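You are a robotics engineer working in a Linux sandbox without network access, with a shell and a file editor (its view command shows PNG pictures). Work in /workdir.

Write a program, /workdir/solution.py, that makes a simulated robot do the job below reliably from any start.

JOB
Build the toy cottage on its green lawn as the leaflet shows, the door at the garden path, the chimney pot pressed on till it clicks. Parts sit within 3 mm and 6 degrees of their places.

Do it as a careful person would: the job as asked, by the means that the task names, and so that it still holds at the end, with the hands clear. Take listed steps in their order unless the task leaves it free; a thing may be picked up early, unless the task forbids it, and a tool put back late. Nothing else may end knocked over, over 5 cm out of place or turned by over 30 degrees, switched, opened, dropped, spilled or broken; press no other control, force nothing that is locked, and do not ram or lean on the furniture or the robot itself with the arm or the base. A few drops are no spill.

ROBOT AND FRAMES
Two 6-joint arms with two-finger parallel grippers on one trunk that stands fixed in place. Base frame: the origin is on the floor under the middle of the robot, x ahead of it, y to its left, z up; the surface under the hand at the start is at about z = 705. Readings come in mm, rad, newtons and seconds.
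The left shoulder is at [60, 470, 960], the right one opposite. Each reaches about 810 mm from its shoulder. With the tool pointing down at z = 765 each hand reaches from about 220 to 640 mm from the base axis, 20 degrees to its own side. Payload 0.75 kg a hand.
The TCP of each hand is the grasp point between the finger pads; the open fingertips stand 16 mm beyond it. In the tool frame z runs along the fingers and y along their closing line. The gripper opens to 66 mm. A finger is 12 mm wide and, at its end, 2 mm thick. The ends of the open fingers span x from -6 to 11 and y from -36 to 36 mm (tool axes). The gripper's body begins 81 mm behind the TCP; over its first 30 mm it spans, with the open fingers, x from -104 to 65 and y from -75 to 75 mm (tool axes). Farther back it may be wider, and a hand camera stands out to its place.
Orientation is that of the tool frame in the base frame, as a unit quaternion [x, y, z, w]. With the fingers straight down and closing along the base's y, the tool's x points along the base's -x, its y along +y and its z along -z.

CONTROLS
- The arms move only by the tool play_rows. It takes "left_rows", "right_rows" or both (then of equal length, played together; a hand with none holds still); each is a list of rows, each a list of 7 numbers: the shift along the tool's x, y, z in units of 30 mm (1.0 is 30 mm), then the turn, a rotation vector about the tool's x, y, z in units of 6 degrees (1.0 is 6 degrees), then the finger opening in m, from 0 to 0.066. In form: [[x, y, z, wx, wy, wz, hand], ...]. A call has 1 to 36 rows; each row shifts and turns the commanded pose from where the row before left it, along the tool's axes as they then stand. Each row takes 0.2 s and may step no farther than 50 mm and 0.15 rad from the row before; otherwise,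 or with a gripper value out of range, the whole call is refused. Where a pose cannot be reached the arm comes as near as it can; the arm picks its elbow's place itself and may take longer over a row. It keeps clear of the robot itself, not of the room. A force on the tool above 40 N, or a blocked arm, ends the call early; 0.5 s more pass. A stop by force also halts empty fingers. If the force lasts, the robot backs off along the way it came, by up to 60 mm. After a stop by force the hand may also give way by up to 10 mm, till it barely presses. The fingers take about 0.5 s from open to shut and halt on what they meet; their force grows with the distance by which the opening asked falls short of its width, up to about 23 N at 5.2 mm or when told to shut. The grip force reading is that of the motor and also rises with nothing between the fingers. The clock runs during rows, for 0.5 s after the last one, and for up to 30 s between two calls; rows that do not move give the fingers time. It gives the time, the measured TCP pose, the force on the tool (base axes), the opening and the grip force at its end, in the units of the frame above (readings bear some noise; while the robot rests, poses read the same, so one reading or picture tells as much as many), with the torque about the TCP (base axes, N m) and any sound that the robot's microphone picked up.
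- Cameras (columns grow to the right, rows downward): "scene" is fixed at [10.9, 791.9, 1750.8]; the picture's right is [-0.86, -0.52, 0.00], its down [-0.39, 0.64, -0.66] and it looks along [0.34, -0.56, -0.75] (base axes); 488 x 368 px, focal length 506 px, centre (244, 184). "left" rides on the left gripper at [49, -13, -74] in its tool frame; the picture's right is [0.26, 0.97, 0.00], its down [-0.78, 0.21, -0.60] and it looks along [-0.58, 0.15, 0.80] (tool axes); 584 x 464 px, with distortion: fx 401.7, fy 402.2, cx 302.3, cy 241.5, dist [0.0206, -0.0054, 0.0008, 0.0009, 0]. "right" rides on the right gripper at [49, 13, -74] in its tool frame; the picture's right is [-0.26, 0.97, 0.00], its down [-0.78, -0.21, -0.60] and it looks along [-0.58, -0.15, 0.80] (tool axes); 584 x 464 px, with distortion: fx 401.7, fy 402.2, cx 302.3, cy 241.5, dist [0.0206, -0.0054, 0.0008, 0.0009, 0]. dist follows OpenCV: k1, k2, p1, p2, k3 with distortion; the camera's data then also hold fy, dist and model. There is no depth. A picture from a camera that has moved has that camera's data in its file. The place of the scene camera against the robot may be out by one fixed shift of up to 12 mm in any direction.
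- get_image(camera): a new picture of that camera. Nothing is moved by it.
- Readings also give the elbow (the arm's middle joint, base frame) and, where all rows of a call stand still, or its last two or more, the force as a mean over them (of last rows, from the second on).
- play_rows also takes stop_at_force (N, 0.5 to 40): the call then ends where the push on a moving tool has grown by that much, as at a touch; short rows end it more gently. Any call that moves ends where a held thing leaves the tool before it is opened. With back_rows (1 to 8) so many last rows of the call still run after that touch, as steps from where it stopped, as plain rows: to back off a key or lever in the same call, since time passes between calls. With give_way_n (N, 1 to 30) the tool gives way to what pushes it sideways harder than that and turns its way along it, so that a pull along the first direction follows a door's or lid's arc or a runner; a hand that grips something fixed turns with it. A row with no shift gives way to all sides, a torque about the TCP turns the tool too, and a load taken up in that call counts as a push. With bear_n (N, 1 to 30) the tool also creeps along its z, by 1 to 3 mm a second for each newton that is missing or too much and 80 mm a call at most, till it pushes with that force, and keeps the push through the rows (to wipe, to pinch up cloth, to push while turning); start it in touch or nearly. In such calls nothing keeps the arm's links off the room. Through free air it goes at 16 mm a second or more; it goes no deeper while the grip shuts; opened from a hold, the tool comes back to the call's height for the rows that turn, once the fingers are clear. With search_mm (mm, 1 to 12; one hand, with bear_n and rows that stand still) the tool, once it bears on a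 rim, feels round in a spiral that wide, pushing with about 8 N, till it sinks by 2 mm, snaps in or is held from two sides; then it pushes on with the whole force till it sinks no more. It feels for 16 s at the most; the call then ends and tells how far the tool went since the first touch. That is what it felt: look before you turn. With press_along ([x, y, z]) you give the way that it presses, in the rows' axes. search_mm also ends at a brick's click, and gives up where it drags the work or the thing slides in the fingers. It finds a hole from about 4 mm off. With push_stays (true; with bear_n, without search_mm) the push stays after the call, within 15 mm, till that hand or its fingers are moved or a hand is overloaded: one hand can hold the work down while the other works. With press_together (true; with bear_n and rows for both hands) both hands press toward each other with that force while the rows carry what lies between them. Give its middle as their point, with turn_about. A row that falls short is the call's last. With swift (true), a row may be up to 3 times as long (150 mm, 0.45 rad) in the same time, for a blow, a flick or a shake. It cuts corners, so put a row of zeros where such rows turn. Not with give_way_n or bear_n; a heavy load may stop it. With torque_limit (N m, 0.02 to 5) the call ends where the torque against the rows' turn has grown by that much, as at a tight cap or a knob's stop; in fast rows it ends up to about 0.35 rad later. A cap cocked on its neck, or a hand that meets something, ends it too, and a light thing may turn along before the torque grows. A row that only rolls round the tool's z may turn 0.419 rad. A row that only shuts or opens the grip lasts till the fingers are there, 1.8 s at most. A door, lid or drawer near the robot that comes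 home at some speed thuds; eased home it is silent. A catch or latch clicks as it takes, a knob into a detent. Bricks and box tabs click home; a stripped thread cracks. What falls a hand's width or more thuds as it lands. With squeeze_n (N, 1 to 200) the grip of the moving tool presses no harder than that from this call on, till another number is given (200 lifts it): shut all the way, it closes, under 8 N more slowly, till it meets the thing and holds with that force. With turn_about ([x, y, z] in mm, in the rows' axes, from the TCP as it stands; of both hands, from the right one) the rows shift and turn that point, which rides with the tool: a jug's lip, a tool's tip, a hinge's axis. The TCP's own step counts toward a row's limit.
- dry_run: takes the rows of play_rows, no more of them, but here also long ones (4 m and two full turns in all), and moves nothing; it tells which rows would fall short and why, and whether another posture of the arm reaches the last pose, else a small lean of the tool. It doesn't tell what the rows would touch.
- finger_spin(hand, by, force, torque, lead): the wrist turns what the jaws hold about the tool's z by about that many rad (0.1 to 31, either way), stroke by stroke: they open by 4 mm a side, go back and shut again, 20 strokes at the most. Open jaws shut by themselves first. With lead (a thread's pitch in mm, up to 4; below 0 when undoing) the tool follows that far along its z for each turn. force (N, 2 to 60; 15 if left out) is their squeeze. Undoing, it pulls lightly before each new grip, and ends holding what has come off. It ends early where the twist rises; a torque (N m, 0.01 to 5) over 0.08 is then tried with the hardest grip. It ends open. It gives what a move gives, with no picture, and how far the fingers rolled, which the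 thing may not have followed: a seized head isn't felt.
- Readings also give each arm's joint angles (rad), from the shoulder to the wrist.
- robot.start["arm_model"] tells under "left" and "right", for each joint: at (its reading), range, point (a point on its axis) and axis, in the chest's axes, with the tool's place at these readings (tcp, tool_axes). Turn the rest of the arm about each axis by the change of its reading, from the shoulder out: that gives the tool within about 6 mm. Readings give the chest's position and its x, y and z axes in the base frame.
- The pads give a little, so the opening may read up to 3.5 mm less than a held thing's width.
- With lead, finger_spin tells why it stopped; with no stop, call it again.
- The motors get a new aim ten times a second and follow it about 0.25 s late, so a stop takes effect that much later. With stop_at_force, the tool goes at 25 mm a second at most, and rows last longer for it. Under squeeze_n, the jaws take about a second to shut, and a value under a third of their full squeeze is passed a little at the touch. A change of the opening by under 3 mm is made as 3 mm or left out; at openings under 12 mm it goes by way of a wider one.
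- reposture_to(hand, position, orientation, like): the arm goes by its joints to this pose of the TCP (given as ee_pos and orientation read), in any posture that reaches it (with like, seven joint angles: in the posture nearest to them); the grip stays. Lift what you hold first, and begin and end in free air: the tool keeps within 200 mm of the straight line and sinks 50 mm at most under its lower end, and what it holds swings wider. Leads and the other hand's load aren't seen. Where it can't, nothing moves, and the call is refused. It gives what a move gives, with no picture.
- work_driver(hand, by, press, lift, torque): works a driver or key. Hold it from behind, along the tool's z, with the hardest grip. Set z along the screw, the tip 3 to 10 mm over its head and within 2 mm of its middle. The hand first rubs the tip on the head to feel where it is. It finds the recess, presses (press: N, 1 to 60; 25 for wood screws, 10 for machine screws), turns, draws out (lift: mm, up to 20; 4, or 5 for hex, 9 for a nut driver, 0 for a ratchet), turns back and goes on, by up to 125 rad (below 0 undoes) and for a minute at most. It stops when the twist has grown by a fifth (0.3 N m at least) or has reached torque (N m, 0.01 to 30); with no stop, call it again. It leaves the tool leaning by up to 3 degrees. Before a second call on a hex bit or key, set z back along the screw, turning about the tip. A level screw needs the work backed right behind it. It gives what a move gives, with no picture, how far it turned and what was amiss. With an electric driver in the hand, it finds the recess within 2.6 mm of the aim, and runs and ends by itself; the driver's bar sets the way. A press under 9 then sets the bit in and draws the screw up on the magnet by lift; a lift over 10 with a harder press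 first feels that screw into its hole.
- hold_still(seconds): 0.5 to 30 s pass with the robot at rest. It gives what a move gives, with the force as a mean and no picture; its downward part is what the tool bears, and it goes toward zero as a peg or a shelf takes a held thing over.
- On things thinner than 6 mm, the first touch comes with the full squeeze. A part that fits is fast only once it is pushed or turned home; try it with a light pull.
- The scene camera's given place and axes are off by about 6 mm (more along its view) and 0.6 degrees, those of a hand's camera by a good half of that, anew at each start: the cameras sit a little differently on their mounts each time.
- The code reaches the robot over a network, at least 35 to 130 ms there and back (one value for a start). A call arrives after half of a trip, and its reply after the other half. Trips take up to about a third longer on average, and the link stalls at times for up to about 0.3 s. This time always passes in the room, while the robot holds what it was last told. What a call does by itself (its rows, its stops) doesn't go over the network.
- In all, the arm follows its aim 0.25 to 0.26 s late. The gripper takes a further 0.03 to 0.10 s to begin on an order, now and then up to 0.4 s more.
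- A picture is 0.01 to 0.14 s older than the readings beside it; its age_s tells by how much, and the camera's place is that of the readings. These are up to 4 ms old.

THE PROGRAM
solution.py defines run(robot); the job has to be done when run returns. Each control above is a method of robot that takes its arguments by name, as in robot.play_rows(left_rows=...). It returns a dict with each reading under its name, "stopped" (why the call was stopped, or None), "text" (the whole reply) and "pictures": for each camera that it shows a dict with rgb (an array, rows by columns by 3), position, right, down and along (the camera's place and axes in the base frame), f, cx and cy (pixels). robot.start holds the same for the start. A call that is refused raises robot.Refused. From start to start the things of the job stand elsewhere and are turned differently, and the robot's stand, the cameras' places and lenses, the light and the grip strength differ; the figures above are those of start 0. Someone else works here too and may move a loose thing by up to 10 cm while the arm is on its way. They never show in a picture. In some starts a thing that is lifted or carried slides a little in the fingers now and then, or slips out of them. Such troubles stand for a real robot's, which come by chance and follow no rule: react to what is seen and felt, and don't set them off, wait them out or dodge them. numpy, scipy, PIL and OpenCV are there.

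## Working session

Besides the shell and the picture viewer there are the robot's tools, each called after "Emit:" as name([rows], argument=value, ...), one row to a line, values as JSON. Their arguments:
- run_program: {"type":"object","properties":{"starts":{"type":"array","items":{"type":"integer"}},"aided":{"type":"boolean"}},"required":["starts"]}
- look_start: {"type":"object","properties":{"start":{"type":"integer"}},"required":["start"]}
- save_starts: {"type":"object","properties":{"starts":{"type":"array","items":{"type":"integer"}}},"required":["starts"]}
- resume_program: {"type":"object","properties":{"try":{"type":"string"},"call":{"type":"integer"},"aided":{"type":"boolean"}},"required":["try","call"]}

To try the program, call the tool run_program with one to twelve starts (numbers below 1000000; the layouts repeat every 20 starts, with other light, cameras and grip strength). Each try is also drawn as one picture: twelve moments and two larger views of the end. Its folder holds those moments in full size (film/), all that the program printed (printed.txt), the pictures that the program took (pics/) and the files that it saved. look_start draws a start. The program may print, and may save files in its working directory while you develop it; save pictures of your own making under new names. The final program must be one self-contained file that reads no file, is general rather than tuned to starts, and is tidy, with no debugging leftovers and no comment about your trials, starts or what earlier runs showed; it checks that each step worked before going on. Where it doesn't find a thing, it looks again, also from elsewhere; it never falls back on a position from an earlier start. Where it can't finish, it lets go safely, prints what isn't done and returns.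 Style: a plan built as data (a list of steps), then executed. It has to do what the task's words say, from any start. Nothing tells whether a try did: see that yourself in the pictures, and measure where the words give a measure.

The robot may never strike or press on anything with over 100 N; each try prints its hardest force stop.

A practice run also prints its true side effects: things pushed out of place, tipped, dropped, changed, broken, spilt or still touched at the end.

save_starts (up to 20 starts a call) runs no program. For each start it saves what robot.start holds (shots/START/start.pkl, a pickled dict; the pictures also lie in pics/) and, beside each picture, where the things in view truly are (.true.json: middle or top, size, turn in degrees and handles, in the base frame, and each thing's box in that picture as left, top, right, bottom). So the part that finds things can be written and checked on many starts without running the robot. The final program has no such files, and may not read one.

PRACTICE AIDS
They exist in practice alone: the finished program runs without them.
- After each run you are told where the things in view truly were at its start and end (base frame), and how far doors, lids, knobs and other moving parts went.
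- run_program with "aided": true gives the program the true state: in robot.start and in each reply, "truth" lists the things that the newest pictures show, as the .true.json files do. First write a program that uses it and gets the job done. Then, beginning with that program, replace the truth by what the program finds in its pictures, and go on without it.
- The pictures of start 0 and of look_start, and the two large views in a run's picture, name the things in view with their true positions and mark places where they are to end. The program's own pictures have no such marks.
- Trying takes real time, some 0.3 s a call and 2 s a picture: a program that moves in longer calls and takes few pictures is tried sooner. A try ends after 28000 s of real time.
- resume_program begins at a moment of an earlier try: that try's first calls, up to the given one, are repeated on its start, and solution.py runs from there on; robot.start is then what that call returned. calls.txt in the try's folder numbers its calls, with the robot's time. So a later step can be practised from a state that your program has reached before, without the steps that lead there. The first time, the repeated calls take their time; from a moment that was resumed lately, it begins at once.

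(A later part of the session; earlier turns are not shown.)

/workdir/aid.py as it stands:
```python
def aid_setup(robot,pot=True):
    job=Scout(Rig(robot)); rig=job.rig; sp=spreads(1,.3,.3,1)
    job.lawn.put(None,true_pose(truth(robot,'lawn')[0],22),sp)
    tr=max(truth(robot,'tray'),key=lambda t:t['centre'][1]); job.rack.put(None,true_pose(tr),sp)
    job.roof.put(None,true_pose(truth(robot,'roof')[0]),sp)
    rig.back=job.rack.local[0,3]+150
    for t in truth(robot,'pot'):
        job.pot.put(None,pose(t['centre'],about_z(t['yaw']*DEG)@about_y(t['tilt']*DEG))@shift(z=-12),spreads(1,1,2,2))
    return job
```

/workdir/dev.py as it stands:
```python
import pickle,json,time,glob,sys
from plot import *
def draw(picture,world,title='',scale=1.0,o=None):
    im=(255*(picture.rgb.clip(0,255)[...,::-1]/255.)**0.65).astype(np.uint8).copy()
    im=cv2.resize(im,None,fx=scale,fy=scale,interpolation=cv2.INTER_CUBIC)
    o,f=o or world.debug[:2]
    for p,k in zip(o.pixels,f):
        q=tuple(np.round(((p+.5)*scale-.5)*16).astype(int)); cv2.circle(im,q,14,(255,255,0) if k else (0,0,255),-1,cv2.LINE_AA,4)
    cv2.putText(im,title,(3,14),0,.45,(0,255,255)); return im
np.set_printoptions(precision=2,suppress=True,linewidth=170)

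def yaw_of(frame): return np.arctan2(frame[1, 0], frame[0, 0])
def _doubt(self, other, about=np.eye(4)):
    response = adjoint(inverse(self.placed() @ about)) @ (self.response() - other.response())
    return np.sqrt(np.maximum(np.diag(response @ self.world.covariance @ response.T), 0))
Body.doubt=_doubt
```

Emit:
run_program(starts=[200,204,208,209,211,212,213,215,217,219])

```text
start 200: the program ran to its end; ended at 630 s after 580 calls; force stops 0; side effects: none; picture: runs/039_start200/film.png
truly, at the start (base frame, mm): cottage lawn middle [441.0, -9.0, 716.0], turned -101.0 degrees; grooved corner post middle [355.0, 195.0, 760.0], turned -91.0 degrees; grooved corner post middle [407.0, 194.0, 760.0], turned -91.0 degrees; grooved corner post middle [459.0, 193.0, 760.0], turned -91.0 degrees; grooved corner post middle [511.0, 192.0, 760.0], turned -91.0 degrees; cottage blue window panel middle [463.0, 333.0, 748.0], turned -91.0 degrees; cottage short side panel middle [355.0, 335.0, 748.0], turned -91.0 degrees; cottage short side panel middle [517.0, 332.0, 748.0], turned -91.0 degrees; cottage yellow door panel middle [409.0, 334.0, 748.0], turned -91.0 degrees; cottage roof middle [459.0, -287.0, 752.0], turned -74.0 degrees; chimney pot middle [421.0, -431.0, 720.0], turned -79.0 degrees; wooden play tray middle [435.0, 289.0, 716.0], turned -91.0 degrees; wooden play tray middle [440.0, -313.0, 712.0], turned -88.0 degrees; leaflet middle [729.0, 147.0, 838.0], turned -90.0 degrees
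truly, at the end (base frame, mm): cottage lawn middle [441.0, -9.0, 716.0], turned -101.0 degrees; grooved corner post middle [392.0, -56.0, 760.0], turned -11.0 degrees; grooved corner post middle [491.0, 37.0, 761.0], turned -101.0 degrees; grooved corner post middle [413.0, 52.0, 760.0], turned -101.0 degrees; cottage short side panel middle [452.0, 45.0, 764.0], turned 169.0 degrees; cottage yellow door panel middle [402.0, -2.0, 764.0], turned -101.0 degrees; cottage roof middle [441.0, -9.0, 843.0], turned -101.0 degrees; chimney pot middle [441.0, -9.0, 888.0], turned -112.0 degrees; wooden play tray middle [440.0, -313.0, 712.0], turned -88.0 degrees; wooden play tray middle [434.0, 290.0, 716.0], turned -91.0 degrees; green hexagon block middle [658.0, -449.0, 724.0], turned -39.0 degrees; blue cylinder block middle [658.0, -343.0, 724.0], turned -73.0 degrees; middle birch drawer middle [431.0, -428.0, 591.0], slid to 0.0 (shut 0.0, open 304.0); yellow triangle block middle [685.0, -393.0, 724.0], turned -56.0 degrees; glockenspiel mallet middle [562.0, -620.0, 713.0], turned -90.0 degrees; blue stacking ring middle [635.0, -220.0, 714.0], turned -90.0 degrees
truly, parts that move: left birch drawer slides from 0 (shut) to 304 (open) mm: 0 at the start, 0 to 0 on the way, 0 at the end; top grey drawer slides from 0 (shut) to 296 (open) mm: 0 at the start, 0 to 0 on the way, 0 at the end; middle birch drawer slides from 0 (shut) to 304 (open) mm: 0 at the start, 0 to 0 on the way, 0 at the end
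yellow panel: the left arm was stopped: stopped in row 8 (left hand): the held thing left the tool; the commanded pose is now the measured one
roof: the roof is not where it was
roof: the left arm finds no free way
roof: the left arm finds no free way
The cottage is built.

start 204: the program ran to its end; ended at 542 s after 483 calls; force stops 0; side effects: none; picture: runs/039_start204/film.png
truly, at the start (base frame, mm): cottage lawn middle [346.0, -18.0, 716.0], turned 109.0 degrees; grooved corner post middle [297.0, 200.0, 760.0], turned -95.0 degrees; grooved corner post middle [349.0, 196.0, 760.0], turned -95.0 degrees; grooved corner post middle [401.0, 192.0, 760.0], turned -95.0 degrees; grooved corner post middle [452.0, 188.0, 760.0], turned -95.0 degrees; cottage blue window panel middle [413.0, 331.0, 748.0], turned -95.0 degrees; cottage short side panel middle [305.0, 340.0, 748.0], turned -95.0 degrees; cottage short side panel middle [467.0, 327.0, 748.0], turned -95.0 degrees; cottage yellow door panel middle [359.0, 336.0, 748.0], turned -95.0 degrees; cottage roof middle [415.0, -283.0, 752.0], turned -79.0 degrees; chimney pot middle [298.0, -302.0, 720.0], turned -56.0 degrees; wooden play tray middle [382.0, 289.0, 716.0], turned -95.0 degrees; left birch drawer middle [381.0, -6.0, 591.0], slid to 0.0 (shut 0.0, open 304.0); wooden play tray middle [394.0, -307.0, 712.0], turned -93.0 degrees; blue stacking ring middle [585.0, -220.0, 714.0], turned -90.0 degrees; leaflet middle [693.0, 143.0, 838.0], turned -86.0 degrees
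truly, at the end (base frame, mm): cottage lawn middle [346.0, -18.0, 716.0], turned 109.0 degrees; grooved corner post middle [402.0, -57.0, 761.0], turned 19.0 degrees; grooved corner post middle [289.0, 20.0, 761.0], turned -160.0 degrees; grooved corner post middle [365.0, 47.0, 761.0], turned -70.0 degrees; cottage short side panel middle [328.0, 34.0, 764.0], turned -160.0 degrees; cottage yellow door panel middle [384.0, -5.0, 764.0], turned -70.0 degrees; cottage roof middle [347.0, -19.0, 843.0], turned -70.0 degrees; chimney pot middle [347.0, -19.0, 888.0], turned -49.0 degrees; wooden play tray middle [394.0, -307.0, 712.0], turned -93.0 degrees; wooden play tray middle [382.0, 290.0, 716.0], turned -95.0 degrees; green hexagon block middle [608.0, -449.0, 724.0], turned -39.0 degrees; blue cylinder block middle [608.0, -343.0, 724.0], turned -73.0 degrees; yellow triangle block middle [635.0, -393.0, 724.0], turned -56.0 degrees; middle birch drawer middle [381.0, -428.0, 591.0], slid to 0.0 (shut 0.0, open 304.0); red cube block middle [630.0, -290.0, 721.0], turned -90.0 degrees; blue stacking ring middle [585.0, -220.0, 714.0], turned -90.0 degrees
truly, parts that move: left birch drawer slides from 0 (shut) to 304 (open) mm: 0 at the start, 0 to 0 on the way, 0 at the end; top grey drawer slides from 0 (shut) to 296 (open) mm: 0 at the start, 0 to 0 on the way, 0 at the end; middle birch drawer slides from 0 (shut) to 304 (open) mm: 0 at the start, 0 to 0 on the way, 0 at the end
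The cottage is built.

start 208: the program ran to its end; ended at 488 s after 463 calls; force stops 0; side effects: none; picture: runs/039_start208/film.png
truly, at the start (base frame, mm): cottage lawn middle [484.0, 81.0, 716.0], turned -7.0 degrees; grooved corner post middle [407.0, 285.0, 760.0], turned -90.0 degrees; grooved corner post middle [459.0, 285.0, 760.0], turned -90.0 degrees; grooved corner post middle [511.0, 285.0, 760.0], turned -90.0 degrees; grooved corner post middle [563.0, 285.0, 760.0], turned -90.0 degrees; cottage blue window panel middle [512.0, 425.0, 748.0], turned -90.0 degrees; cottage short side panel middle [404.0, 425.0, 748.0], turned -90.0 degrees; cottage short side panel middle [566.0, 425.0, 748.0], turned -90.0 degrees; cottage yellow door panel middle [458.0, 425.0, 748.0], turned -90.0 degrees; cottage roof middle [488.0, -182.0, 752.0], turned -71.0 degrees; chimney pot middle [393.0, -326.0, 720.0], turned 128.0 degrees; wooden play tray middle [485.0, 380.0, 716.0], turned -90.0 degrees; wooden play tray middle [470.0, -208.0, 712.0], turned -85.0 degrees; left birch drawer middle [481.0, 94.0, 591.0], slid to 0.0 (shut 0.0, open 304.0); blue stacking ring middle [685.0, -120.0, 714.0], turned -90.0 degrees
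truly, at the end (base frame, mm): cottage lawn middle [484.0, 81.0, 716.0], turned -7.0 degrees; cottage roof middle [485.0, 79.0, 843.0], turned -8.0 degrees; chimney pot middle [485.0, 79.0, 888.0], turned -145.0 degrees; wooden play tray middle [484.0, 380.0, 716.0], turned -90.0 degrees; wooden play tray middle [470.0, -208.0, 712.0], turned -85.0 degrees; glockenspiel mallet middle [612.0, -520.0, 713.0], turned -90.0 degrees
truly, parts that move: left birch drawer slides from 0 (shut) to 304 (open) mm: 0 at the start, 0 to 0 on the way, 0 at the end; top grey drawer slides from 0 (shut) to 296 (open) mm: 0 at the start, 0 to 0 on the way, 0 at the end; middle birch drawer slides from 0 (shut) to 304 (open) mm: 0 at the start, 0 to 0 on the way, 0 at the end
The cottage is built.

start 209: the program ran to its end; ended at 586 s after 521 calls; force stops 0; side effects: none; picture: runs/039_start209/film.png
truly, at the start (base frame, mm): cottage lawn middle [520.0, -3.0, 716.0], turned -77.0 degrees; grooved corner post middle [417.0, 200.0, 760.0], turned -86.0 degrees; grooved corner post middle [469.0, 203.0, 760.0], turned -86.0 degrees; grooved corner post middle [521.0, 207.0, 760.0], turned -86.0 degrees; grooved corner post middle [573.0, 210.0, 760.0], turned -86.0 degrees; cottage blue window panel middle [513.0, 347.0, 748.0], turned -86.0 degrees; cottage short side panel middle [405.0, 340.0, 748.0], turned -86.0 degrees; cottage short side panel middle [566.0, 350.0, 748.0], turned -86.0 degrees; cottage yellow door panel middle [459.0, 343.0, 748.0], turned -86.0 degrees; cottage roof middle [438.0, -252.0, 752.0], turned 12.0 degrees; chimney pot middle [436.0, -489.0, 715.0], turned -118.0 degrees; wooden play tray middle [489.0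, 300.0, 716.0], turned -86.0 degrees; wooden play tray middle [473.0, -297.0, 712.0], turned -87.0 degrees
truly, at the end (base frame, mm): cottage lawn middle [520.0, -3.0, 716.0], turned -77.0 degrees; grooved corner post middle [469.0, 42.0, 761.0], turned -77.0 degrees; cottage yellow door panel middle [481.0, -13.0, 764.0], turned -77.0 degrees; cottage roof middle [520.0, -3.0, 843.0], turned 103.0 degrees; chimney pot middle [520.0, -3.0, 888.0], turned -82.0 degrees; wooden play tray middle [473.0, -297.0, 712.0], turned -87.0 degrees; wooden play tray middle [489.0, 300.0, 716.0], turned -86.0 degrees; middle birch drawer middle [481.0, -428.0, 591.0], slid to 0.0 (shut 0.0, open 304.0)
truly, parts that move: middle birch drawer slides from 0 (shut) to 304 (open) mm: 0 at the start, 0 to 0 on the way, 0 at the end; left birch drawer slides from 0 (shut) to 304 (open) mm: 0 at the start, 0 to 0 on the way, 0 at the end; top grey drawer slides from 0 (shut) to 296 (open) mm: 0 at the start, 0 to 0 on the way, 0 at the end
The cottage is built.

start 211: the program ran to its end; ended at 626 s after 538 calls; force stops 0; side effects: none; picture: runs/039_start211/film.png
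truly, at the start (base frame, mm): cottage lawn middle [314.0, -53.0, 716.0], turned -100.0 degrees; grooved corner post middle [260.0, 173.0, 760.0], turned -91.0 degrees; grooved corner post middle [312.0, 171.0, 760.0], turned -91.0 degrees; grooved corner post middle [364.0, 170.0, 760.0], turned -91.0 degrees; grooved corner post middle [416.0, 169.0, 760.0], turned -91.0 degrees; cottage blue window panel middle [368.0, 310.0, 748.0], turned -91.0 degrees; cottage short side panel middle [260.0, 313.0, 748.0], turned -91.0 degrees; cottage short side panel middle [422.0, 309.0, 748.0], turned -91.0 degrees; cottage yellow door panel middle [314.0, 311.0, 748.0], turned -91.0 degrees; cottage roof middle [281.0, -311.0, 752.0], turned -96.0 degrees; wooden play tray middle [340.0, 266.0, 716.0], turned -91.0 degrees; leaflet middle [657.0, 143.0, 838.0], turned -83.0 degrees; wooden play tray middle [322.0, -345.0, 712.0], turned -88.0 degrees; blue stacking ring middle [535.0, -220.0, 714.0], turned -90.0 degrees; green stacking ring middle [615.0, -165.0, 714.0], turned -90.0 degrees; red cube block middle [580.0, -290.0, 721.0], turned -90.0 degrees
truly, at the end (base frame, mm): cottage lawn middle [314.0, -53.0, 716.0], turned -100.0 degrees; cottage roof middle [314.0, -52.0, 843.0], turned -99.0 degrees; chimney pot middle [314.0, -52.0, 888.0], turned -91.0 degrees; wooden play tray middle [322.0, -345.0, 712.0], turned -88.0 degrees; wooden play tray middle [339.0, 266.0, 716.0], turned -91.0 degrees; green hexagon block middle [558.0, -449.0, 724.0], turned -39.0 degrees; blue cylinder block middle [558.0, -343.0, 724.0], turned -73.0 degrees; yellow triangle block middle [585.0, -393.0, 724.0], turned -56.0 degrees; red cube block middle [580.0, -290.0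, 721.0], turned -90.0 degrees; blue stacking ring middle [535.0, -220.0, 714.0], turned -90.0 degrees; glockenspiel mallet middle [462.0, -620.0, 713.0], turned -90.0 degrees; toy glockenspiel middle [550.0, -620.0, 718.0], turned -90.0 degrees; shape sorter lid middle [713.0, -365.0, 794.0], turned to -0.0 degrees (shut 0.0, open 115.0)
truly, parts that move: shape sorter lid turns from 0 (shut) to 115 (open) degrees: -0 at the start, -0 to -0 on the way, -0 at the end
pot: the pot is not where it was
The cottage is built.

start 212: the program ran to its end; ended at 524 s after 496 calls; force stops 0; side effects: none; picture: runs/039_start212/film.png
truly, at the start (base frame, mm): cottage lawn middle [473.0, 45.0, 716.0], turned 77.0 degrees; grooved corner post middle [407.0, 285.0, 760.0], turned -90.0 degrees; grooved corner post middle [459.0, 285.0, 760.0], turned -90.0 degrees; grooved corner post middle [511.0, 285.0, 760.0], turned -90.0 degrees; grooved corner post middle [563.0, 285.0, 760.0], turned -90.0 degrees; cottage blue window panel middle [512.0, 425.0, 748.0], turned -90.0 degrees; cottage short side panel middle [404.0, 425.0, 748.0], turned -90.0 degrees; cottage short side panel middle [566.0, 425.0, 748.0], turned -90.0 degrees; cottage yellow door panel middle [458.0, 425.0, 748.0], turned -90.0 degrees; cottage roof middle [519.0, -216.0, 752.0], turned -100.0 degrees; chimney pot middle [388.0, -162.0, 720.0], turned -145.0 degrees; wooden play tray middle [485.0, 380.0, 716.0], turned -90.0 degrees; wooden play tray middle [485.0, -245.0, 712.0], turned -92.0 degrees; left birch drawer middle [481.0, 94.0, 591.0], slid to 0.0 (shut 0.0, open 304.0)
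truly, at the end (base frame, mm): cottage lawn middle [473.0, 45.0, 716.0], turned 77.0 degrees; cottage roof middle [473.0, 45.0, 843.0], turned -103.0 degrees; chimney pot middle [473.0, 45.0, 888.0], turned -71.0 degrees; wooden play tray middle [484.0, 380.0, 716.0], turned -90.0 degrees; wooden play tray middle [485.0, -245.0, 712.0], turned -92.0 degrees; glockenspiel mallet middle [612.0, -520.0, 713.0], turned -90.0 degrees; middle birch drawer middle [481.0, -328.0, 591.0], slid to 0.0 (shut 0.0, open 304.0)
truly, parts that move: left birch drawer slides from 0 (shut) to 304 (open) mm: 0 at the start, 0 to 0 on the way, 0 at the end; middle birch drawer slides from 0 (shut) to 304 (open) mm: 0 at the start, 0 to 0 on the way, 0 at the end; top grey drawer slides from 0 (shut) to 296 (open) mm: 0 at the start, 0 to 0 on the way, 0 at the end
The cottage is built.

start 213: the program ran to its end; ended at 553 s after 506 calls; force stops 0; side effects: none; picture: runs/039_start213/film.png
truly, at the start (base frame, mm): cottage lawn middle [444.0, -18.0, 716.0], turned 2.0 degrees; grooved corner post middle [360.0, 148.0, 760.0], turned -91.0 degrees; grooved corner post middle [412.0, 147.0, 760.0], turned -91.0 degrees; grooved corner post middle [464.0, 146.0, 760.0], turned -91.0 degrees; grooved corner post middle [516.0, 145.0, 760.0], turned -91.0 degrees; cottage blue window panel middle [468.0, 286.0, 748.0], turned -91.0 degrees; cottage short side panel middle [360.0, 288.0, 748.0], turned -91.0 degrees; cottage short side panel middle [522.0, 285.0, 748.0], turned -91.0 degrees; cottage yellow door panel middle [414.0, 287.0, 748.0], turned -91.0 degrees; cottage roof middle [384.0, -239.0, 752.0], turned 104.0 degrees; chimney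 pot middle [378.0, -483.0, 714.0], turned 116.0 degrees; wooden play tray middle [440.0, 242.0, 716.0], turned -91.0 degrees; wooden play tray middle [424.0, -279.0, 712.0], turned -91.0 degrees; left birch drawer middle [431.0, -6.0, 591.0], slid to 0.0 (shut 0.0, open 304.0); blue stacking ring middle [635.0, -220.0, 714.0], turned -90.0 degrees
truly, at the end (base frame, mm): cottage lawn middle [444.0, -18.0, 716.0], turned 2.0 degrees; grooved corner post middle [391.0, -60.0, 761.0], turned 2.0 degrees; grooved corner post middle [388.0, 20.0, 761.0], turned -88.0 degrees; grooved corner post middle [498.0, 24.0, 761.0], turned -88.0 degrees; cottage blue window panel middle [443.0, 22.0, 764.0], turned -178.0 degrees; cottage short side panel middle [389.0, -19.0, 764.0], turned -88.0 degrees; cottage roof middle [445.0, -17.0, 843.0], turned -178.0 degrees; chimney pot middle [445.0, -17.0, 888.0], turned -93.0 degrees; wooden play tray middle [424.0, -279.0, 712.0], turned -91.0 degrees; wooden play tray middle [440.0, 242.0, 716.0], turned -91.0 degrees; middle birch drawer middle [431.0, -428.0, 591.0], slid to 0.0 (shut 0.0, open 304.0); green hexagon block middle [658.0, -449.0, 724.0], turned -39.0 degrees; blue cylinder block middle [658.0, -343.0, 724.0], turned -73.0 degrees
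truly, parts that move: left birch drawer slides from 0 (shut) to 304 (open) mm: 0 at the start, 0 to 0 on the way, 0 at the end; middle birch drawer slides from 0 (shut) to 304 (open) mm: 0 at the start, 0 to 0 on the way, 0 at the end; top grey drawer slides from 0 (shut) to 296 (open) mm: 0 at the start, 0 to 0 on the way, 0 at the end
The cottage is built.

start 215: the program ran to its end; ended at 513 s after 461 calls; force stops 0; side effects: none; picture: runs/039_start215/film.png
truly, at the start (base frame, mm): cottage lawn middle [443.0, 81.0, 716.0], turned -89.0 degrees; grooved corner post middle [363.0, 262.0, 760.0], turned -91.0 degrees; grooved corner post middle [415.0, 261.0, 760.0], turned -91.0 degrees; grooved corner post middle [467.0, 260.0, 760.0], turned -91.0 degrees; grooved corner post middle [519.0, 259.0, 760.0], turned -91.0 degrees; cottage blue window panel middle [471.0, 400.0, 748.0], turned -91.0 degrees; cottage short side panel middle [363.0, 402.0, 748.0], turned -91.0 degrees; cottage short side panel middle [525.0, 399.0, 748.0], turned -91.0 degrees; cottage yellow door panel middle [417.0, 401.0, 748.0], turned -91.0 degrees; cottage roof middle [470.0, -282.0, 752.0], turned 179.0 degrees; chimney pot middle [379.0, -387.0, 714.0], turned 142.0 degrees; wooden play tray middle [443.0, 355.0, 716.0], turned -91.0 degrees; wooden play tray middle [435.0, -200.0, 712.0], turned -90.0 degrees; left birch drawer middle [431.0, 94.0, 591.0], slid to 0.0 (shut 0.0, open 304.0); leaflet middle [729.0, 239.0, 838.0], turned -82.0 degrees; blue stacking ring middle [635.0, -120.0, 714.0], turned -90.0 degrees
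truly, at the end (base frame, mm): cottage lawn middle [443.0, 81.0, 716.0], turned -89.0 degrees; cottage roof middle [441.0, 82.0, 843.0], turned -88.0 degrees; chimney pot middle [441.0, 82.0, 888.0], turned -98.0 degrees; wooden play tray middle [442.0, 357.0, 716.0], turned -91.0 degrees; wooden play tray middle [435.0, -201.0, 712.0], turned -90.0 degrees; glockenspiel mallet middle [562.0, -520.0, 713.0], turned -90.0 degrees; green hexagon block middle [658.0, -349.0, 724.0], turned -39.0 degrees; middle birch drawer middle [431.0, -328.0, 591.0], slid to 0.0 (shut 0.0, open 304.0); toy glockenspiel middle [650.0, -520.0, 718.0], turned -90.0 degrees
truly, parts that move: left birch drawer slides from 0 (shut) to 304 (open) mm: 0 at the start, 0 to 0 on the way, 0 at the end; top grey drawer slides from 0 (shut) to 296 (open) mm: 0 at the start, 0 to 0 on the way, 0 at the end; middle birch drawer slides from 0 (shut) to 304 (open) mm: 0 at the start, 0 to 0 on the way, 0 at the end
The cottage is built.

start 217: the program ran to its end; ended at 554 s after 502 calls; force stops 0; side effects: none; picture: runs/039_start217/film.png
truly, at the start (base frame, mm): cottage lawn middle [498.0, 21.0, 716.0], turned 20.0 degrees; grooved corner post middle [409.0, 245.0, 760.0], turned -93.0 degrees; grooved corner post middle [461.0, 242.0, 760.0], turned -93.0 degrees; grooved corner post middle [513.0, 240.0, 760.0], turned -93.0 degrees; grooved corner post middle [565.0, 237.0, 760.0], turned -93.0 degrees; cottage blue window panel middle [521.0, 379.0, 748.0], turned -93.0 degrees; cottage short side panel middle [413.0, 385.0, 748.0], turned -93.0 degrees; cottage short side panel middle [575.0, 377.0, 748.0], turned -93.0 degrees; cottage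 yellow door panel middle [467.0, 382.0, 748.0], turned -93.0 degrees; cottage roof middle [522.0, -257.0, 752.0], turned -78.0 degrees; chimney pot middle [398.0, -301.0, 720.0], turned 60.0 degrees; wooden play tray middle [492.0, 336.0, 716.0], turned -93.0 degrees; left birch drawer middle [481.0, 44.0, 591.0], slid to 0.0 (shut 0.0, open 304.0); wooden play tray middle [501.0, -281.0, 712.0], turned -92.0 degrees; leaflet middle [782.0, 172.0, 838.0], turned -84.0 degrees
truly, at the end (base frame, mm): cottage lawn middle [498.0, 21.0, 716.0], turned 20.0 degrees; cottage roof middle [497.0, 23.0, 843.0], turned 20.0 degrees; chimney pot middle [497.0, 23.0, 888.0], turned -125.0 degrees; wooden play tray middle [491.0, 336.0, 716.0], turned -93.0 degrees; wooden play tray middle [501.0, -281.0, 712.0], turned -92.0 degrees; middle birch drawer middle [481.0, -378.0, 591.0], slid to 0.0 (shut 0.0, open 304.0)
truly, parts that move: left birch drawer slides from 0 (shut) to 304 (open) mm: 0 at the start, 0 to 0 on the way, 0 at the end; top grey drawer slides from 0 (shut) to 296 (open) mm: 0 at the start, 0 to 0 on the way, 0 at the end; middle birch drawer slides from 0 (shut) to 304 (open) mm: 0 at the start, 0 to 0 on the way, 0 at the end
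The cottage is built.

start 219: the program ran to its end; ended at 471 s after 447 calls; force stops 0; side effects: none; picture: runs/039_start219/film.png
truly, at the start (base frame, mm): cottage lawn middle [417.0, 46.0, 716.0], turned -90.0 degrees; grooved corner post middle [307.0, 235.0, 760.0], turned -90.0 degrees; grooved corner post middle [359.0, 235.0, 760.0], turned -90.0 degrees; grooved corner post middle [411.0, 235.0, 760.0], turned -90.0 degrees; grooved corner post middle [463.0, 235.0, 760.0], turned -90.0 degrees; cottage blue window panel middle [412.0, 375.0, 748.0], turned -90.0 degrees; cottage short side panel middle [304.0, 375.0, 748.0], turned -90.0 degrees; cottage short side panel middle [466.0, 375.0, 748.0], turned -90.0 degrees; cottage yellow door panel middle [358.0, 375.0, 748.0], turned -90.0 degrees; cottage roof middle [381.0, -278.0, 752.0], turned 156.0 degrees; chimney pot middle [317.0, -399.0, 720.0], turned 60.0 degrees; wooden play tray middle [385.0, 330.0, 716.0], turned -90.0 degrees; wooden play tray middle [394.0, -276.0, 712.0], turned -94.0 degrees; blue stacking ring middle [585.0, -170.0, 714.0], turned -90.0 degrees; leaflet middle [686.0, 175.0, 838.0], turned -97.0 degrees; left birch drawer middle [381.0, 44.0, 591.0], slid to 0.0 (shut 0.0, open 304.0)
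truly, at the end (base frame, mm): cottage lawn middle [417.0, 46.0, 716.0], turned -90.0 degrees; cottage roof middle [415.0, 45.0, 843.0], turned 90.0 degrees; chimney pot middle [415.0, 45.0, 888.0], turned -66.0 degrees; wooden play tray middle [385.0, 330.0, 716.0], turned -90.0 degrees; wooden play tray middle [395.0, -276.0, 712.0], turned -94.0 degrees; green hexagon block middle [608.0, -399.0, 724.0], turned -39.0 degrees; glockenspiel mallet middle [512.0, -570.0, 713.0], turned -90.0 degrees; blue cylinder block middle [608.0, -293.0, 724.0], turned -73.0 degrees; yellow triangle block middle [635.0, -343.0, 724.0], turned -56.0 degrees; middle birch drawer middle [381.0, -378.0, 591.0], slid to 0.0 (shut 0.0, open 304.0); toy glockenspiel middle [600.0, -570.0, 718.0], turned -90.0 degrees; red cube block middle [630.0, -240.0, 721.0], turned -90.0 degrees; blue stacking ring middle [585.0, -170.0, 714.0], turned -90.0 degrees
truly, parts that move: left birch drawer slides from 0 (shut) to 304 (open) mm: 0 at the start, 0 to 0 on the way, 0 at the end; top grey drawer slides from 0 (shut) to 296 (open) mm: 0 at the start, 0 to 0 on the way, 0 at the end; middle birch drawer slides from 0 (shut) to 304 (open) mm: 0 at the start, 0 to 0 on the way, 0 at the end
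The cottage is built.
```

```bash
cd /workdir && for s in 200 204 208 209 211 212 213 215 217 219; do echo -n "$s: "; grep -h "SEATED roof" runs/039_start$s/trace.txt | cut -c18-42 | tr '\n' ' '; awk '/set the pot on/{f=1} f' runs/039_start$s/trace.txt | grep -c "^bear" | tr '\n' ' '; awk '/set the pot on/{f=1} f' runs/039_start$s/trace.txt | grep  "^touch\|^put\|^feel" | cut -c1-22 | tr '\n' ' '; grep "^bear" runs/039_start$s/trace.txt | tail -1; done
```

```text
200: [-0.5  -0.04  4.02 -4.18  [-0.22 -0.16  3.28 -4.9   [ 0.66 -0.75  1.28 -0.23  2 put right 0.3 [ -10.13 bear -1.3 [0.  0.1 9.3] snap
204: [-0.09 -0.28  0.9  -0.63  3 put right 0.5 [  -9.86 bear -1.4 [12.9 11.5 12.9] snap
208: [-0.88  1.35  1.08  0.18  6 put right 0.4 [   9.46 bear -1.4 [-0.7 -0.3 17.8] snap
209: [-0.21 -0.5   0.67  0.    5 put right 0.4 [ -6.91  bear -2.5 [-11.7  -5.3  13.8] snap
211: [ 0.73 -0.09  0.76 -0.    15 put right 1.0 [ -5.94  touch right [  2.97  - bear -1.5 [-3.3 -5.6 19.5] snap
212: [-0.72 -0.2   1.72  0.83  12 put right 0.9 [ -10.99 touch left [   1.57    bear -1.5 [-5.5  7.  11.5] snap
213: [-0.46 -0.65  1.   -0.4   7 put right 0.8 [  2.35  bear -1.4 [-2.3 -3.6 21. ] snap
215: [0.04 0.08 0.69 0.83 0.07 3 put right 0.5 [ -6.61  bear -1.2 [-7.2 -5.5 10.8] snap
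217: [-0.41 -0.14  0.86  0.23  4 put right 0.4 [  11.89 bear -1.3 [ 2.   3.8 14.4] snap
219: [-1.14  0.76  0.74  0.86  7 put right 0.5 [-12.34  bear -4.2 [-0.7  0.6 19.3] snap
```

```bash
cd /workdir && awk '/slide in the door/{f=1} /find the chimney/{f=0} f' runs/039_start200/trace.txt | cut -c1-170 | grep -v "^align\|^ease\|^lower" | head -90
```

```text
===== slide in the door at the path
pickup left 0.4 [ -6.52   0.    74.49 178.25  -0.    25.05]
  match d137 call 353 left yellow panel 0.97/90 finger 1.00/85 finger 0.97/79
  match d138 call 357 left yellow panel 1.00/103 finger 1.00/85 finger 0.99/79
gripped 3.8 [-0.03 -0.08  0.09 -0.02  0.06 -0.01]
  call 363 play_rows stopped stopped in row 8 (left hand): the held thing left the tool; the commanded pose is now the measured one ['stopped in row 8 (left hand): the he
TROUBLE the left arm was stopped: stopped in row 8 (left hand): the held thing left the tool; the commanded pose is now the measured one
  match d139 call 368 left lawn 0.91/26 post 0.67/6 finger 0.80/70 finger 1.00/73
  match d140 call 368 left yellow panel 1.00/48 finger 0.80/70 finger 1.00/73
   spot yellow panel 0.34 [403. 342. 746.] [ 0. -0.  1.] 89 1.00/48
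  match d141 call 370 left finger 1.00/70 finger 1.00/73
  match d142 call 370 left yellow panel 1.00/95 finger 1.00/70 finger 1.00/73
   spot yellow panel 0.53 [403. 342. 748.] [0. 0. 1.] 89 1.00/95
pickup left 0.4 [   6.52    0.     74.49   -0.   -164.     -0.  ]
  match d143 call 373 left yellow panel 1.00/73 finger 1.00/85 finger 0.96/79
  match d144 call 376 left yellow panel 1.00/91 finger 1.00/85 finger 0.99/79
gripped 3.8 [-0.01 -0.    0.59  0.1  -0.05  0.24]
  match d145 call 382 left yellow panel 0.88/86 finger 0.73/63 finger 0.95/43
put left 0.2 [  -6.39    0.05   74.15 -178.1    -0.02  -25.62]
vantage [-0.48  0.88  0.94 -0.59  1.56  1.73]
  match d146 call 388 left lawn 1.00/132 post 0.00/3 post 0.63/7 post 0.67/26 yellow panel 0.87/82 blue panel 0.85/46 white panel 0.75/7 finger 0.95/65 finger 0.89/43
  match d147 call 389 right lawn 0.99/44 post 0.95/57 post 0.93/42 post 0.79/23 post 0.95/33 white panel 1.00/20 yellow panel 0.91/91 blue panel 0.85/19 white panel 0.93/
  match d148 call 391 left lawn 1.00/128 post 0.00/4 post 1.00/9 post 0.61/21 yellow panel 0.87/82 blue panel 0.84/49 white panel 0.83/5 finger 0.94/66 finger 0.91/43
  match d149 call 392 right lawn 0.99/44 post 0.95/57 post 0.93/40 post 0.75/23 post 0.94/32 white panel 1.00/20 yellow panel 0.92/89 blue panel 0.86/20 white panel 0.71/
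  match d150 call 398 left lawn 1.00/131 post 0.17/6 post 0.90/9 post 0.56/15 yellow panel 0.88/83 blue panel 0.84/50 white panel 1.00/3 finger 0.92/66 finger 0.89/43
  match d151 call 399 right lawn 0.97/44 post 0.95/57 post 0.93/39 post 0.75/23 post 0.93/27 white panel 1.00/20 yellow panel 0.89/73 blue panel 0.86/22 white panel 0.64/
  match d152 call 412 left lawn 1.00/151 post 0.55/8 post 0.50/21 yellow panel 0.88/83 blue panel 0.79/51 white panel 1.00/6 finger 0.88/66 finger 0.82/43
  match d153 call 413 right lawn 1.00/43 post 0.98/57 post 0.97/38 post 0.75/23 post 0.93/27 white panel 1.00/20 yellow panel 0.88/76 blue panel 0.78/23 white panel 0.86/
entered [-0.12  0.47 73.17 -0.13  0.38 -0.35]
  match d154 call 420 right lawn 0.98/33 post 0.95/57 post 0.95/40 post 0.87/22 post 0.57/38 white panel 1.00/20 yellow panel 0.95/22 blue panel 0.86/22 white panel 1.00/
  match d155 call 421 left lawn 0.94/161 post 0.67/14 post 0.00/3 post 0.89/42 yellow panel 0.75/78 blue panel 0.77/52 finger 1.00/85 finger 0.84/78
SEATED yellow panel True [ 0.06  0.05  0.15  0.04 -0.1  -0.05] [0.46 0.28 0.34 0.24 0.46 0.21]
===== set the roof on
pickup right 0.3 [ -6.79   0.    70.45 178.25  -0.    25.05]
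  match d156 call 424 right roof 0.99/136 finger 1.00/77 finger 1.00/80
  match d157 call 428 right roof 0.99/150 finger 1.00/77 finger 1.00/80
gripped 27.5 [-0.07 -0.04 -0.5  -0.12  0.18 -0.03]
  match d158 call 432 right roof 0.94/155 finger 0.95/64 finger 0.98/55
put right 0.2 [   7.41    0.17   70.85    0.23 -163.68   -0.1 ]
vantage [ 1.15  0.3   1.96 -0.73  0.38  1.3 ]
  match d159 call 439 right roof 0.98/155 finger 0.98/64 finger 0.82/55
  match d160 call 440 left lawn 0.93/66 post 0.40/9 post 0.94/54 post 0.50/4 post 0.85/50 yellow panel 0.76/54 roof 0.82/177 finger 0.99/70 finger 0.99/73
  match d161 call 442 right roof 0.98/155 finger 1.00/64 finger 0.82/55
  match d162 call 443 left lawn 0.93/64 post 0.76/41 post 0.90/42 yellow panel 0.59/34 roof 0.75/172 finger 1.00/70 finger 0.99/73
  match d163 call 449 right roof 0.97/154 finger 1.00/64 finger 0.84/55
  match d164 call 450 left lawn 0.94/64 post 0.90/39 post 0.89/43 yellow panel 0.75/12 roof 0.77/171 finger 1.00/70 finger 0.97/73
feel [ 2.1  -2.04  2.71 -0.15 -0.16  0.03] [-8.5 -9.8  4.3]
feel [ 2.82 -1.14  3.4  -0.17 -0.42 -0.02] [0.1 2.7 8.9]
feel [ 2.73  0.19  2.53  0.09 -0.45 -0.01] [ 9.4 10.7 12.3]
  match d165 call 461 right roof 0.45/158 finger 0.95/65 finger 0.85/54
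  match d166 call 462 left lawn 0.97/61 post 0.83/35 post 0.92/36 yellow panel 0.75/12 roof 0.90/177 finger 1.00/70 finger 0.99/73
entered [0.15 3.95 4.04 0.37 1.64 0.32]
  match d167 call 465 left lawn 0.96/62 post 0.82/33 post 0.97/36 yellow panel 0.69/12 roof 0.88/188 finger 0.99/70 finger 0.97/73
  match d168 call 466 right roof 0.99/140 finger 1.00/77 finger 0.79/80
SEATED roof True [-0.5  -0.04  4.02 -4.18  0.27 -0.57] [0.26 0.42 0.3  0.19 0.12 0.23]
  match d169 call 471 right lawn 0.00/13 roof 1.00/187 finger 0.99/70 finger 1.00/70
  match d170 call 471 right roof 1.00/187 finger 0.99/70 finger 1.00/70
SEATED roof True [-0.22 -0.16  3.28 -4.9   0.04 -0.35] [0.91 0.99 1.25 0.29 0.24 0.33]
TROUBLE the roof is not where it was
  match d171 call 473 right finger 1.00/70 finger 0.99/69
  match d172 call 475 right finger 1.00/70 finger 0.99/67
  match d173 call 475 right lawn 0.98/18 roof 1.00/167 finger 1.00/70 finger 1.00/66
   spot lawn 0.72 [435. -13. 716.] [-0.  0.  1.] -101 1.00/185
  match d174 call 475 right lawn 1.00/18 roof 1.00/168 finger 1.00/70 finger 1.00/66
   spot lawn 0.58 [435. -13. 716.] [-0.  0.  1.] -101 1.00/186
  match d175 call 480 right finger 1.00/70 finger 1.00/70
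  match d176 call 481 right roof 1.00/233 finger 1.00/70 finger 1.00/70
  match d177 call 482 right roof 1.00/233 finger 1.00/70 finger 1.00/70
pickup right 0.2 [ -6.79   0.    70.45 178.25  -0.    25.05]
TROUBLE the left arm finds no free way
pickup right 0.2 [ -6.79   0.    70.45 178.25  -0.    25.05]
TROUBLE the left arm finds no free way
pickup right 0.2 [ -6.79   0.    70.45 178.25  -0.    25.05]
  match d178 call 492 right roof 1.00/139 finger 1.00/77 finger 0.84/80
  match d179 call 497 right roof 0.99/146 finger 1.00/77 finger 0.86/80
gripped 27.5 [-0.05 -0.8  -2.27  0.07  0.31  0.01]
  match d180 call 504 right roof 0.97/155 finger 0.98/64 finger 0.88/57
put right 0.0 [   7.37    0.11   72.14   -0.07 -163.63    0.05]
vantage [ 1.19  0.33  1.88 -1.    0.78  0.07]
  match d181 call 509 right roof 0.97/155 finger 0.97/64 finger 0.81/57
  match d182 call 510 left lawn 0.83/67 post 1.00/39 post 0.89/27 post 0.92/39 yellow panel 0.89/34 white panel 1.00/7 roof 0.89/179 finger 1.00/55 finger 0.96/73
  match d183 call 512 right roof 0.97/155 finger 0.97/64 finger 0.84/57
  match d184 call 513 left lawn 1.00/58 post 0.88/31 post 1.00/18 post 0.94/31 yellow panel 0.75/8 white panel 1.00/7 roof 0.90/207 finger 1.00/45 finger 0.97/73
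  match d185 call 516 right roof 0.97/155 finger 0.98/64 finger 0.86/57
  match d186 call 517 left lawn 1.00/61 post 1.00/29 post 1.00/14 post 0.93/29 yellow panel 0.75/8 white panel 1.00/7 roof 0.88/204 finger 1.00/44 finger 1.00/73
  match d187 call 523 right roof 0.98/155 finger 0.98/64 finger 0.88/57
  match d188 call 524 left lawn 1.00/64 post 0.96/26 post 1.00/8 post 0.92/24 yellow panel 0.75/8 white panel 1.00/8 roof 0.95/203 finger 0.98/43 finger 1.00/73
entered [ 0.72 -1.08  1.68  0.01  0.26  0.1 ]
  match d189 call 527 left lawn 0.99/66 post 0.93/26 post 1.00/8 post 0.92/25 yellow panel 0.75/8 white panel 1.00/7 roof 0.95/214 finger 0.98/56 finger 1.00/73
  match d190 call 528 right roof 1.00/133 finger 1.00/77 finger 0.81/80
```

Emit:
save_starts(starts=[200])

```text
shots/200: start.pkl, pics/000_scene.true.json, pics/000_right.true.json, pics/000_left.true.json
```

```bash
cd /workdir && for f in runs/028*/trace.txt runs/03[06789]*/trace.txt; do awk '/set the roof on/{f=1} /find the chimney/{f=0} f' $f | grep "^entered" | tr -d '[]' | awk '{printf "%.1f/%.1f ", $4, sqrt($2*$2+$3*$3)}'; done; echo
```

```text
1.5/0.8 1.3/1.5 1.3/0.6 -0.1/0.4 1.3/1.1 0.8/0.4 1.0/0.9 1.5/1.3 1.9/1.4 0.6/0.8 1.1/0.6 0.6/1.1 1.4/0.1 1.1/1.0 1.3/1.8 0.9/0.2 1.1/1.1 0.7/0.2 1.4/1.1 0.7/0.4 1.4/1.6 2.2/1.9 0.9/0.6 2.0/1.5 1.7/1.1 0.7/0.3 1.5/0.8 2.0/0.6 2.5/3.4 1.1/0.8 4.0/4.0 1.7/1.3 1.3/2.0 1.1/0.4 0.8/1.1 1.1/2.3 2.4/2.4 0.7/2.0 1.2/0.5 2.6/2.1 1.1/2.2 
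```

```bash
cd /workdir && ls src && wc -l src/* && cat build.sh && grep -n "check_entry" -r src | head
```

```text
a_geometry.py
b_colour.py
c_world.py
c_z_search.py
d_shapes.py
e_arm.py
f_rig.py
g_parts.py
g_z_planner.py
h_job.py
i_plan.py
   201 src/a_geometry.py
   114 src/b_colour.py
   212 src/c_world.py
    83 src/c_z_search.py
    74 src/d_shapes.py
   215 src/e_arm.py
   285 src/f_rig.py
    93 src/g_parts.py
   114 src/g_z_planner.py
   579 src/h_job.py
    49 src/i_plan.py
  2019 total
#!/bin/bash
# usage: build.sh [experiment.py]  -> solution.py
cd /workdir; cat src/*.py > lib.py
if [ -n "$1" ]; then cat lib.py dev.py tracing.py aid.py $1 | grep -v '^from plot' > solution.py
else grep -v '^ *note(\|self\.debug' lib.py > solution.py; fi
src/h_job.py:327:    def check_entry(self, arm, seat, height, aside):
src/h_job.py:342:        self.check_entry(arm, seat, entry - 3.5, 6)
src/h_job.py:364:        self.check_entry(arm, seat, panel.entry - 6, 5)
src/h_job.py:383:        self.check_entry(arm, seat, entry - 3.5, 4)
src/h_job.py:392:        self.check_entry(arm, seat, pot.entry - 2, 3)
```

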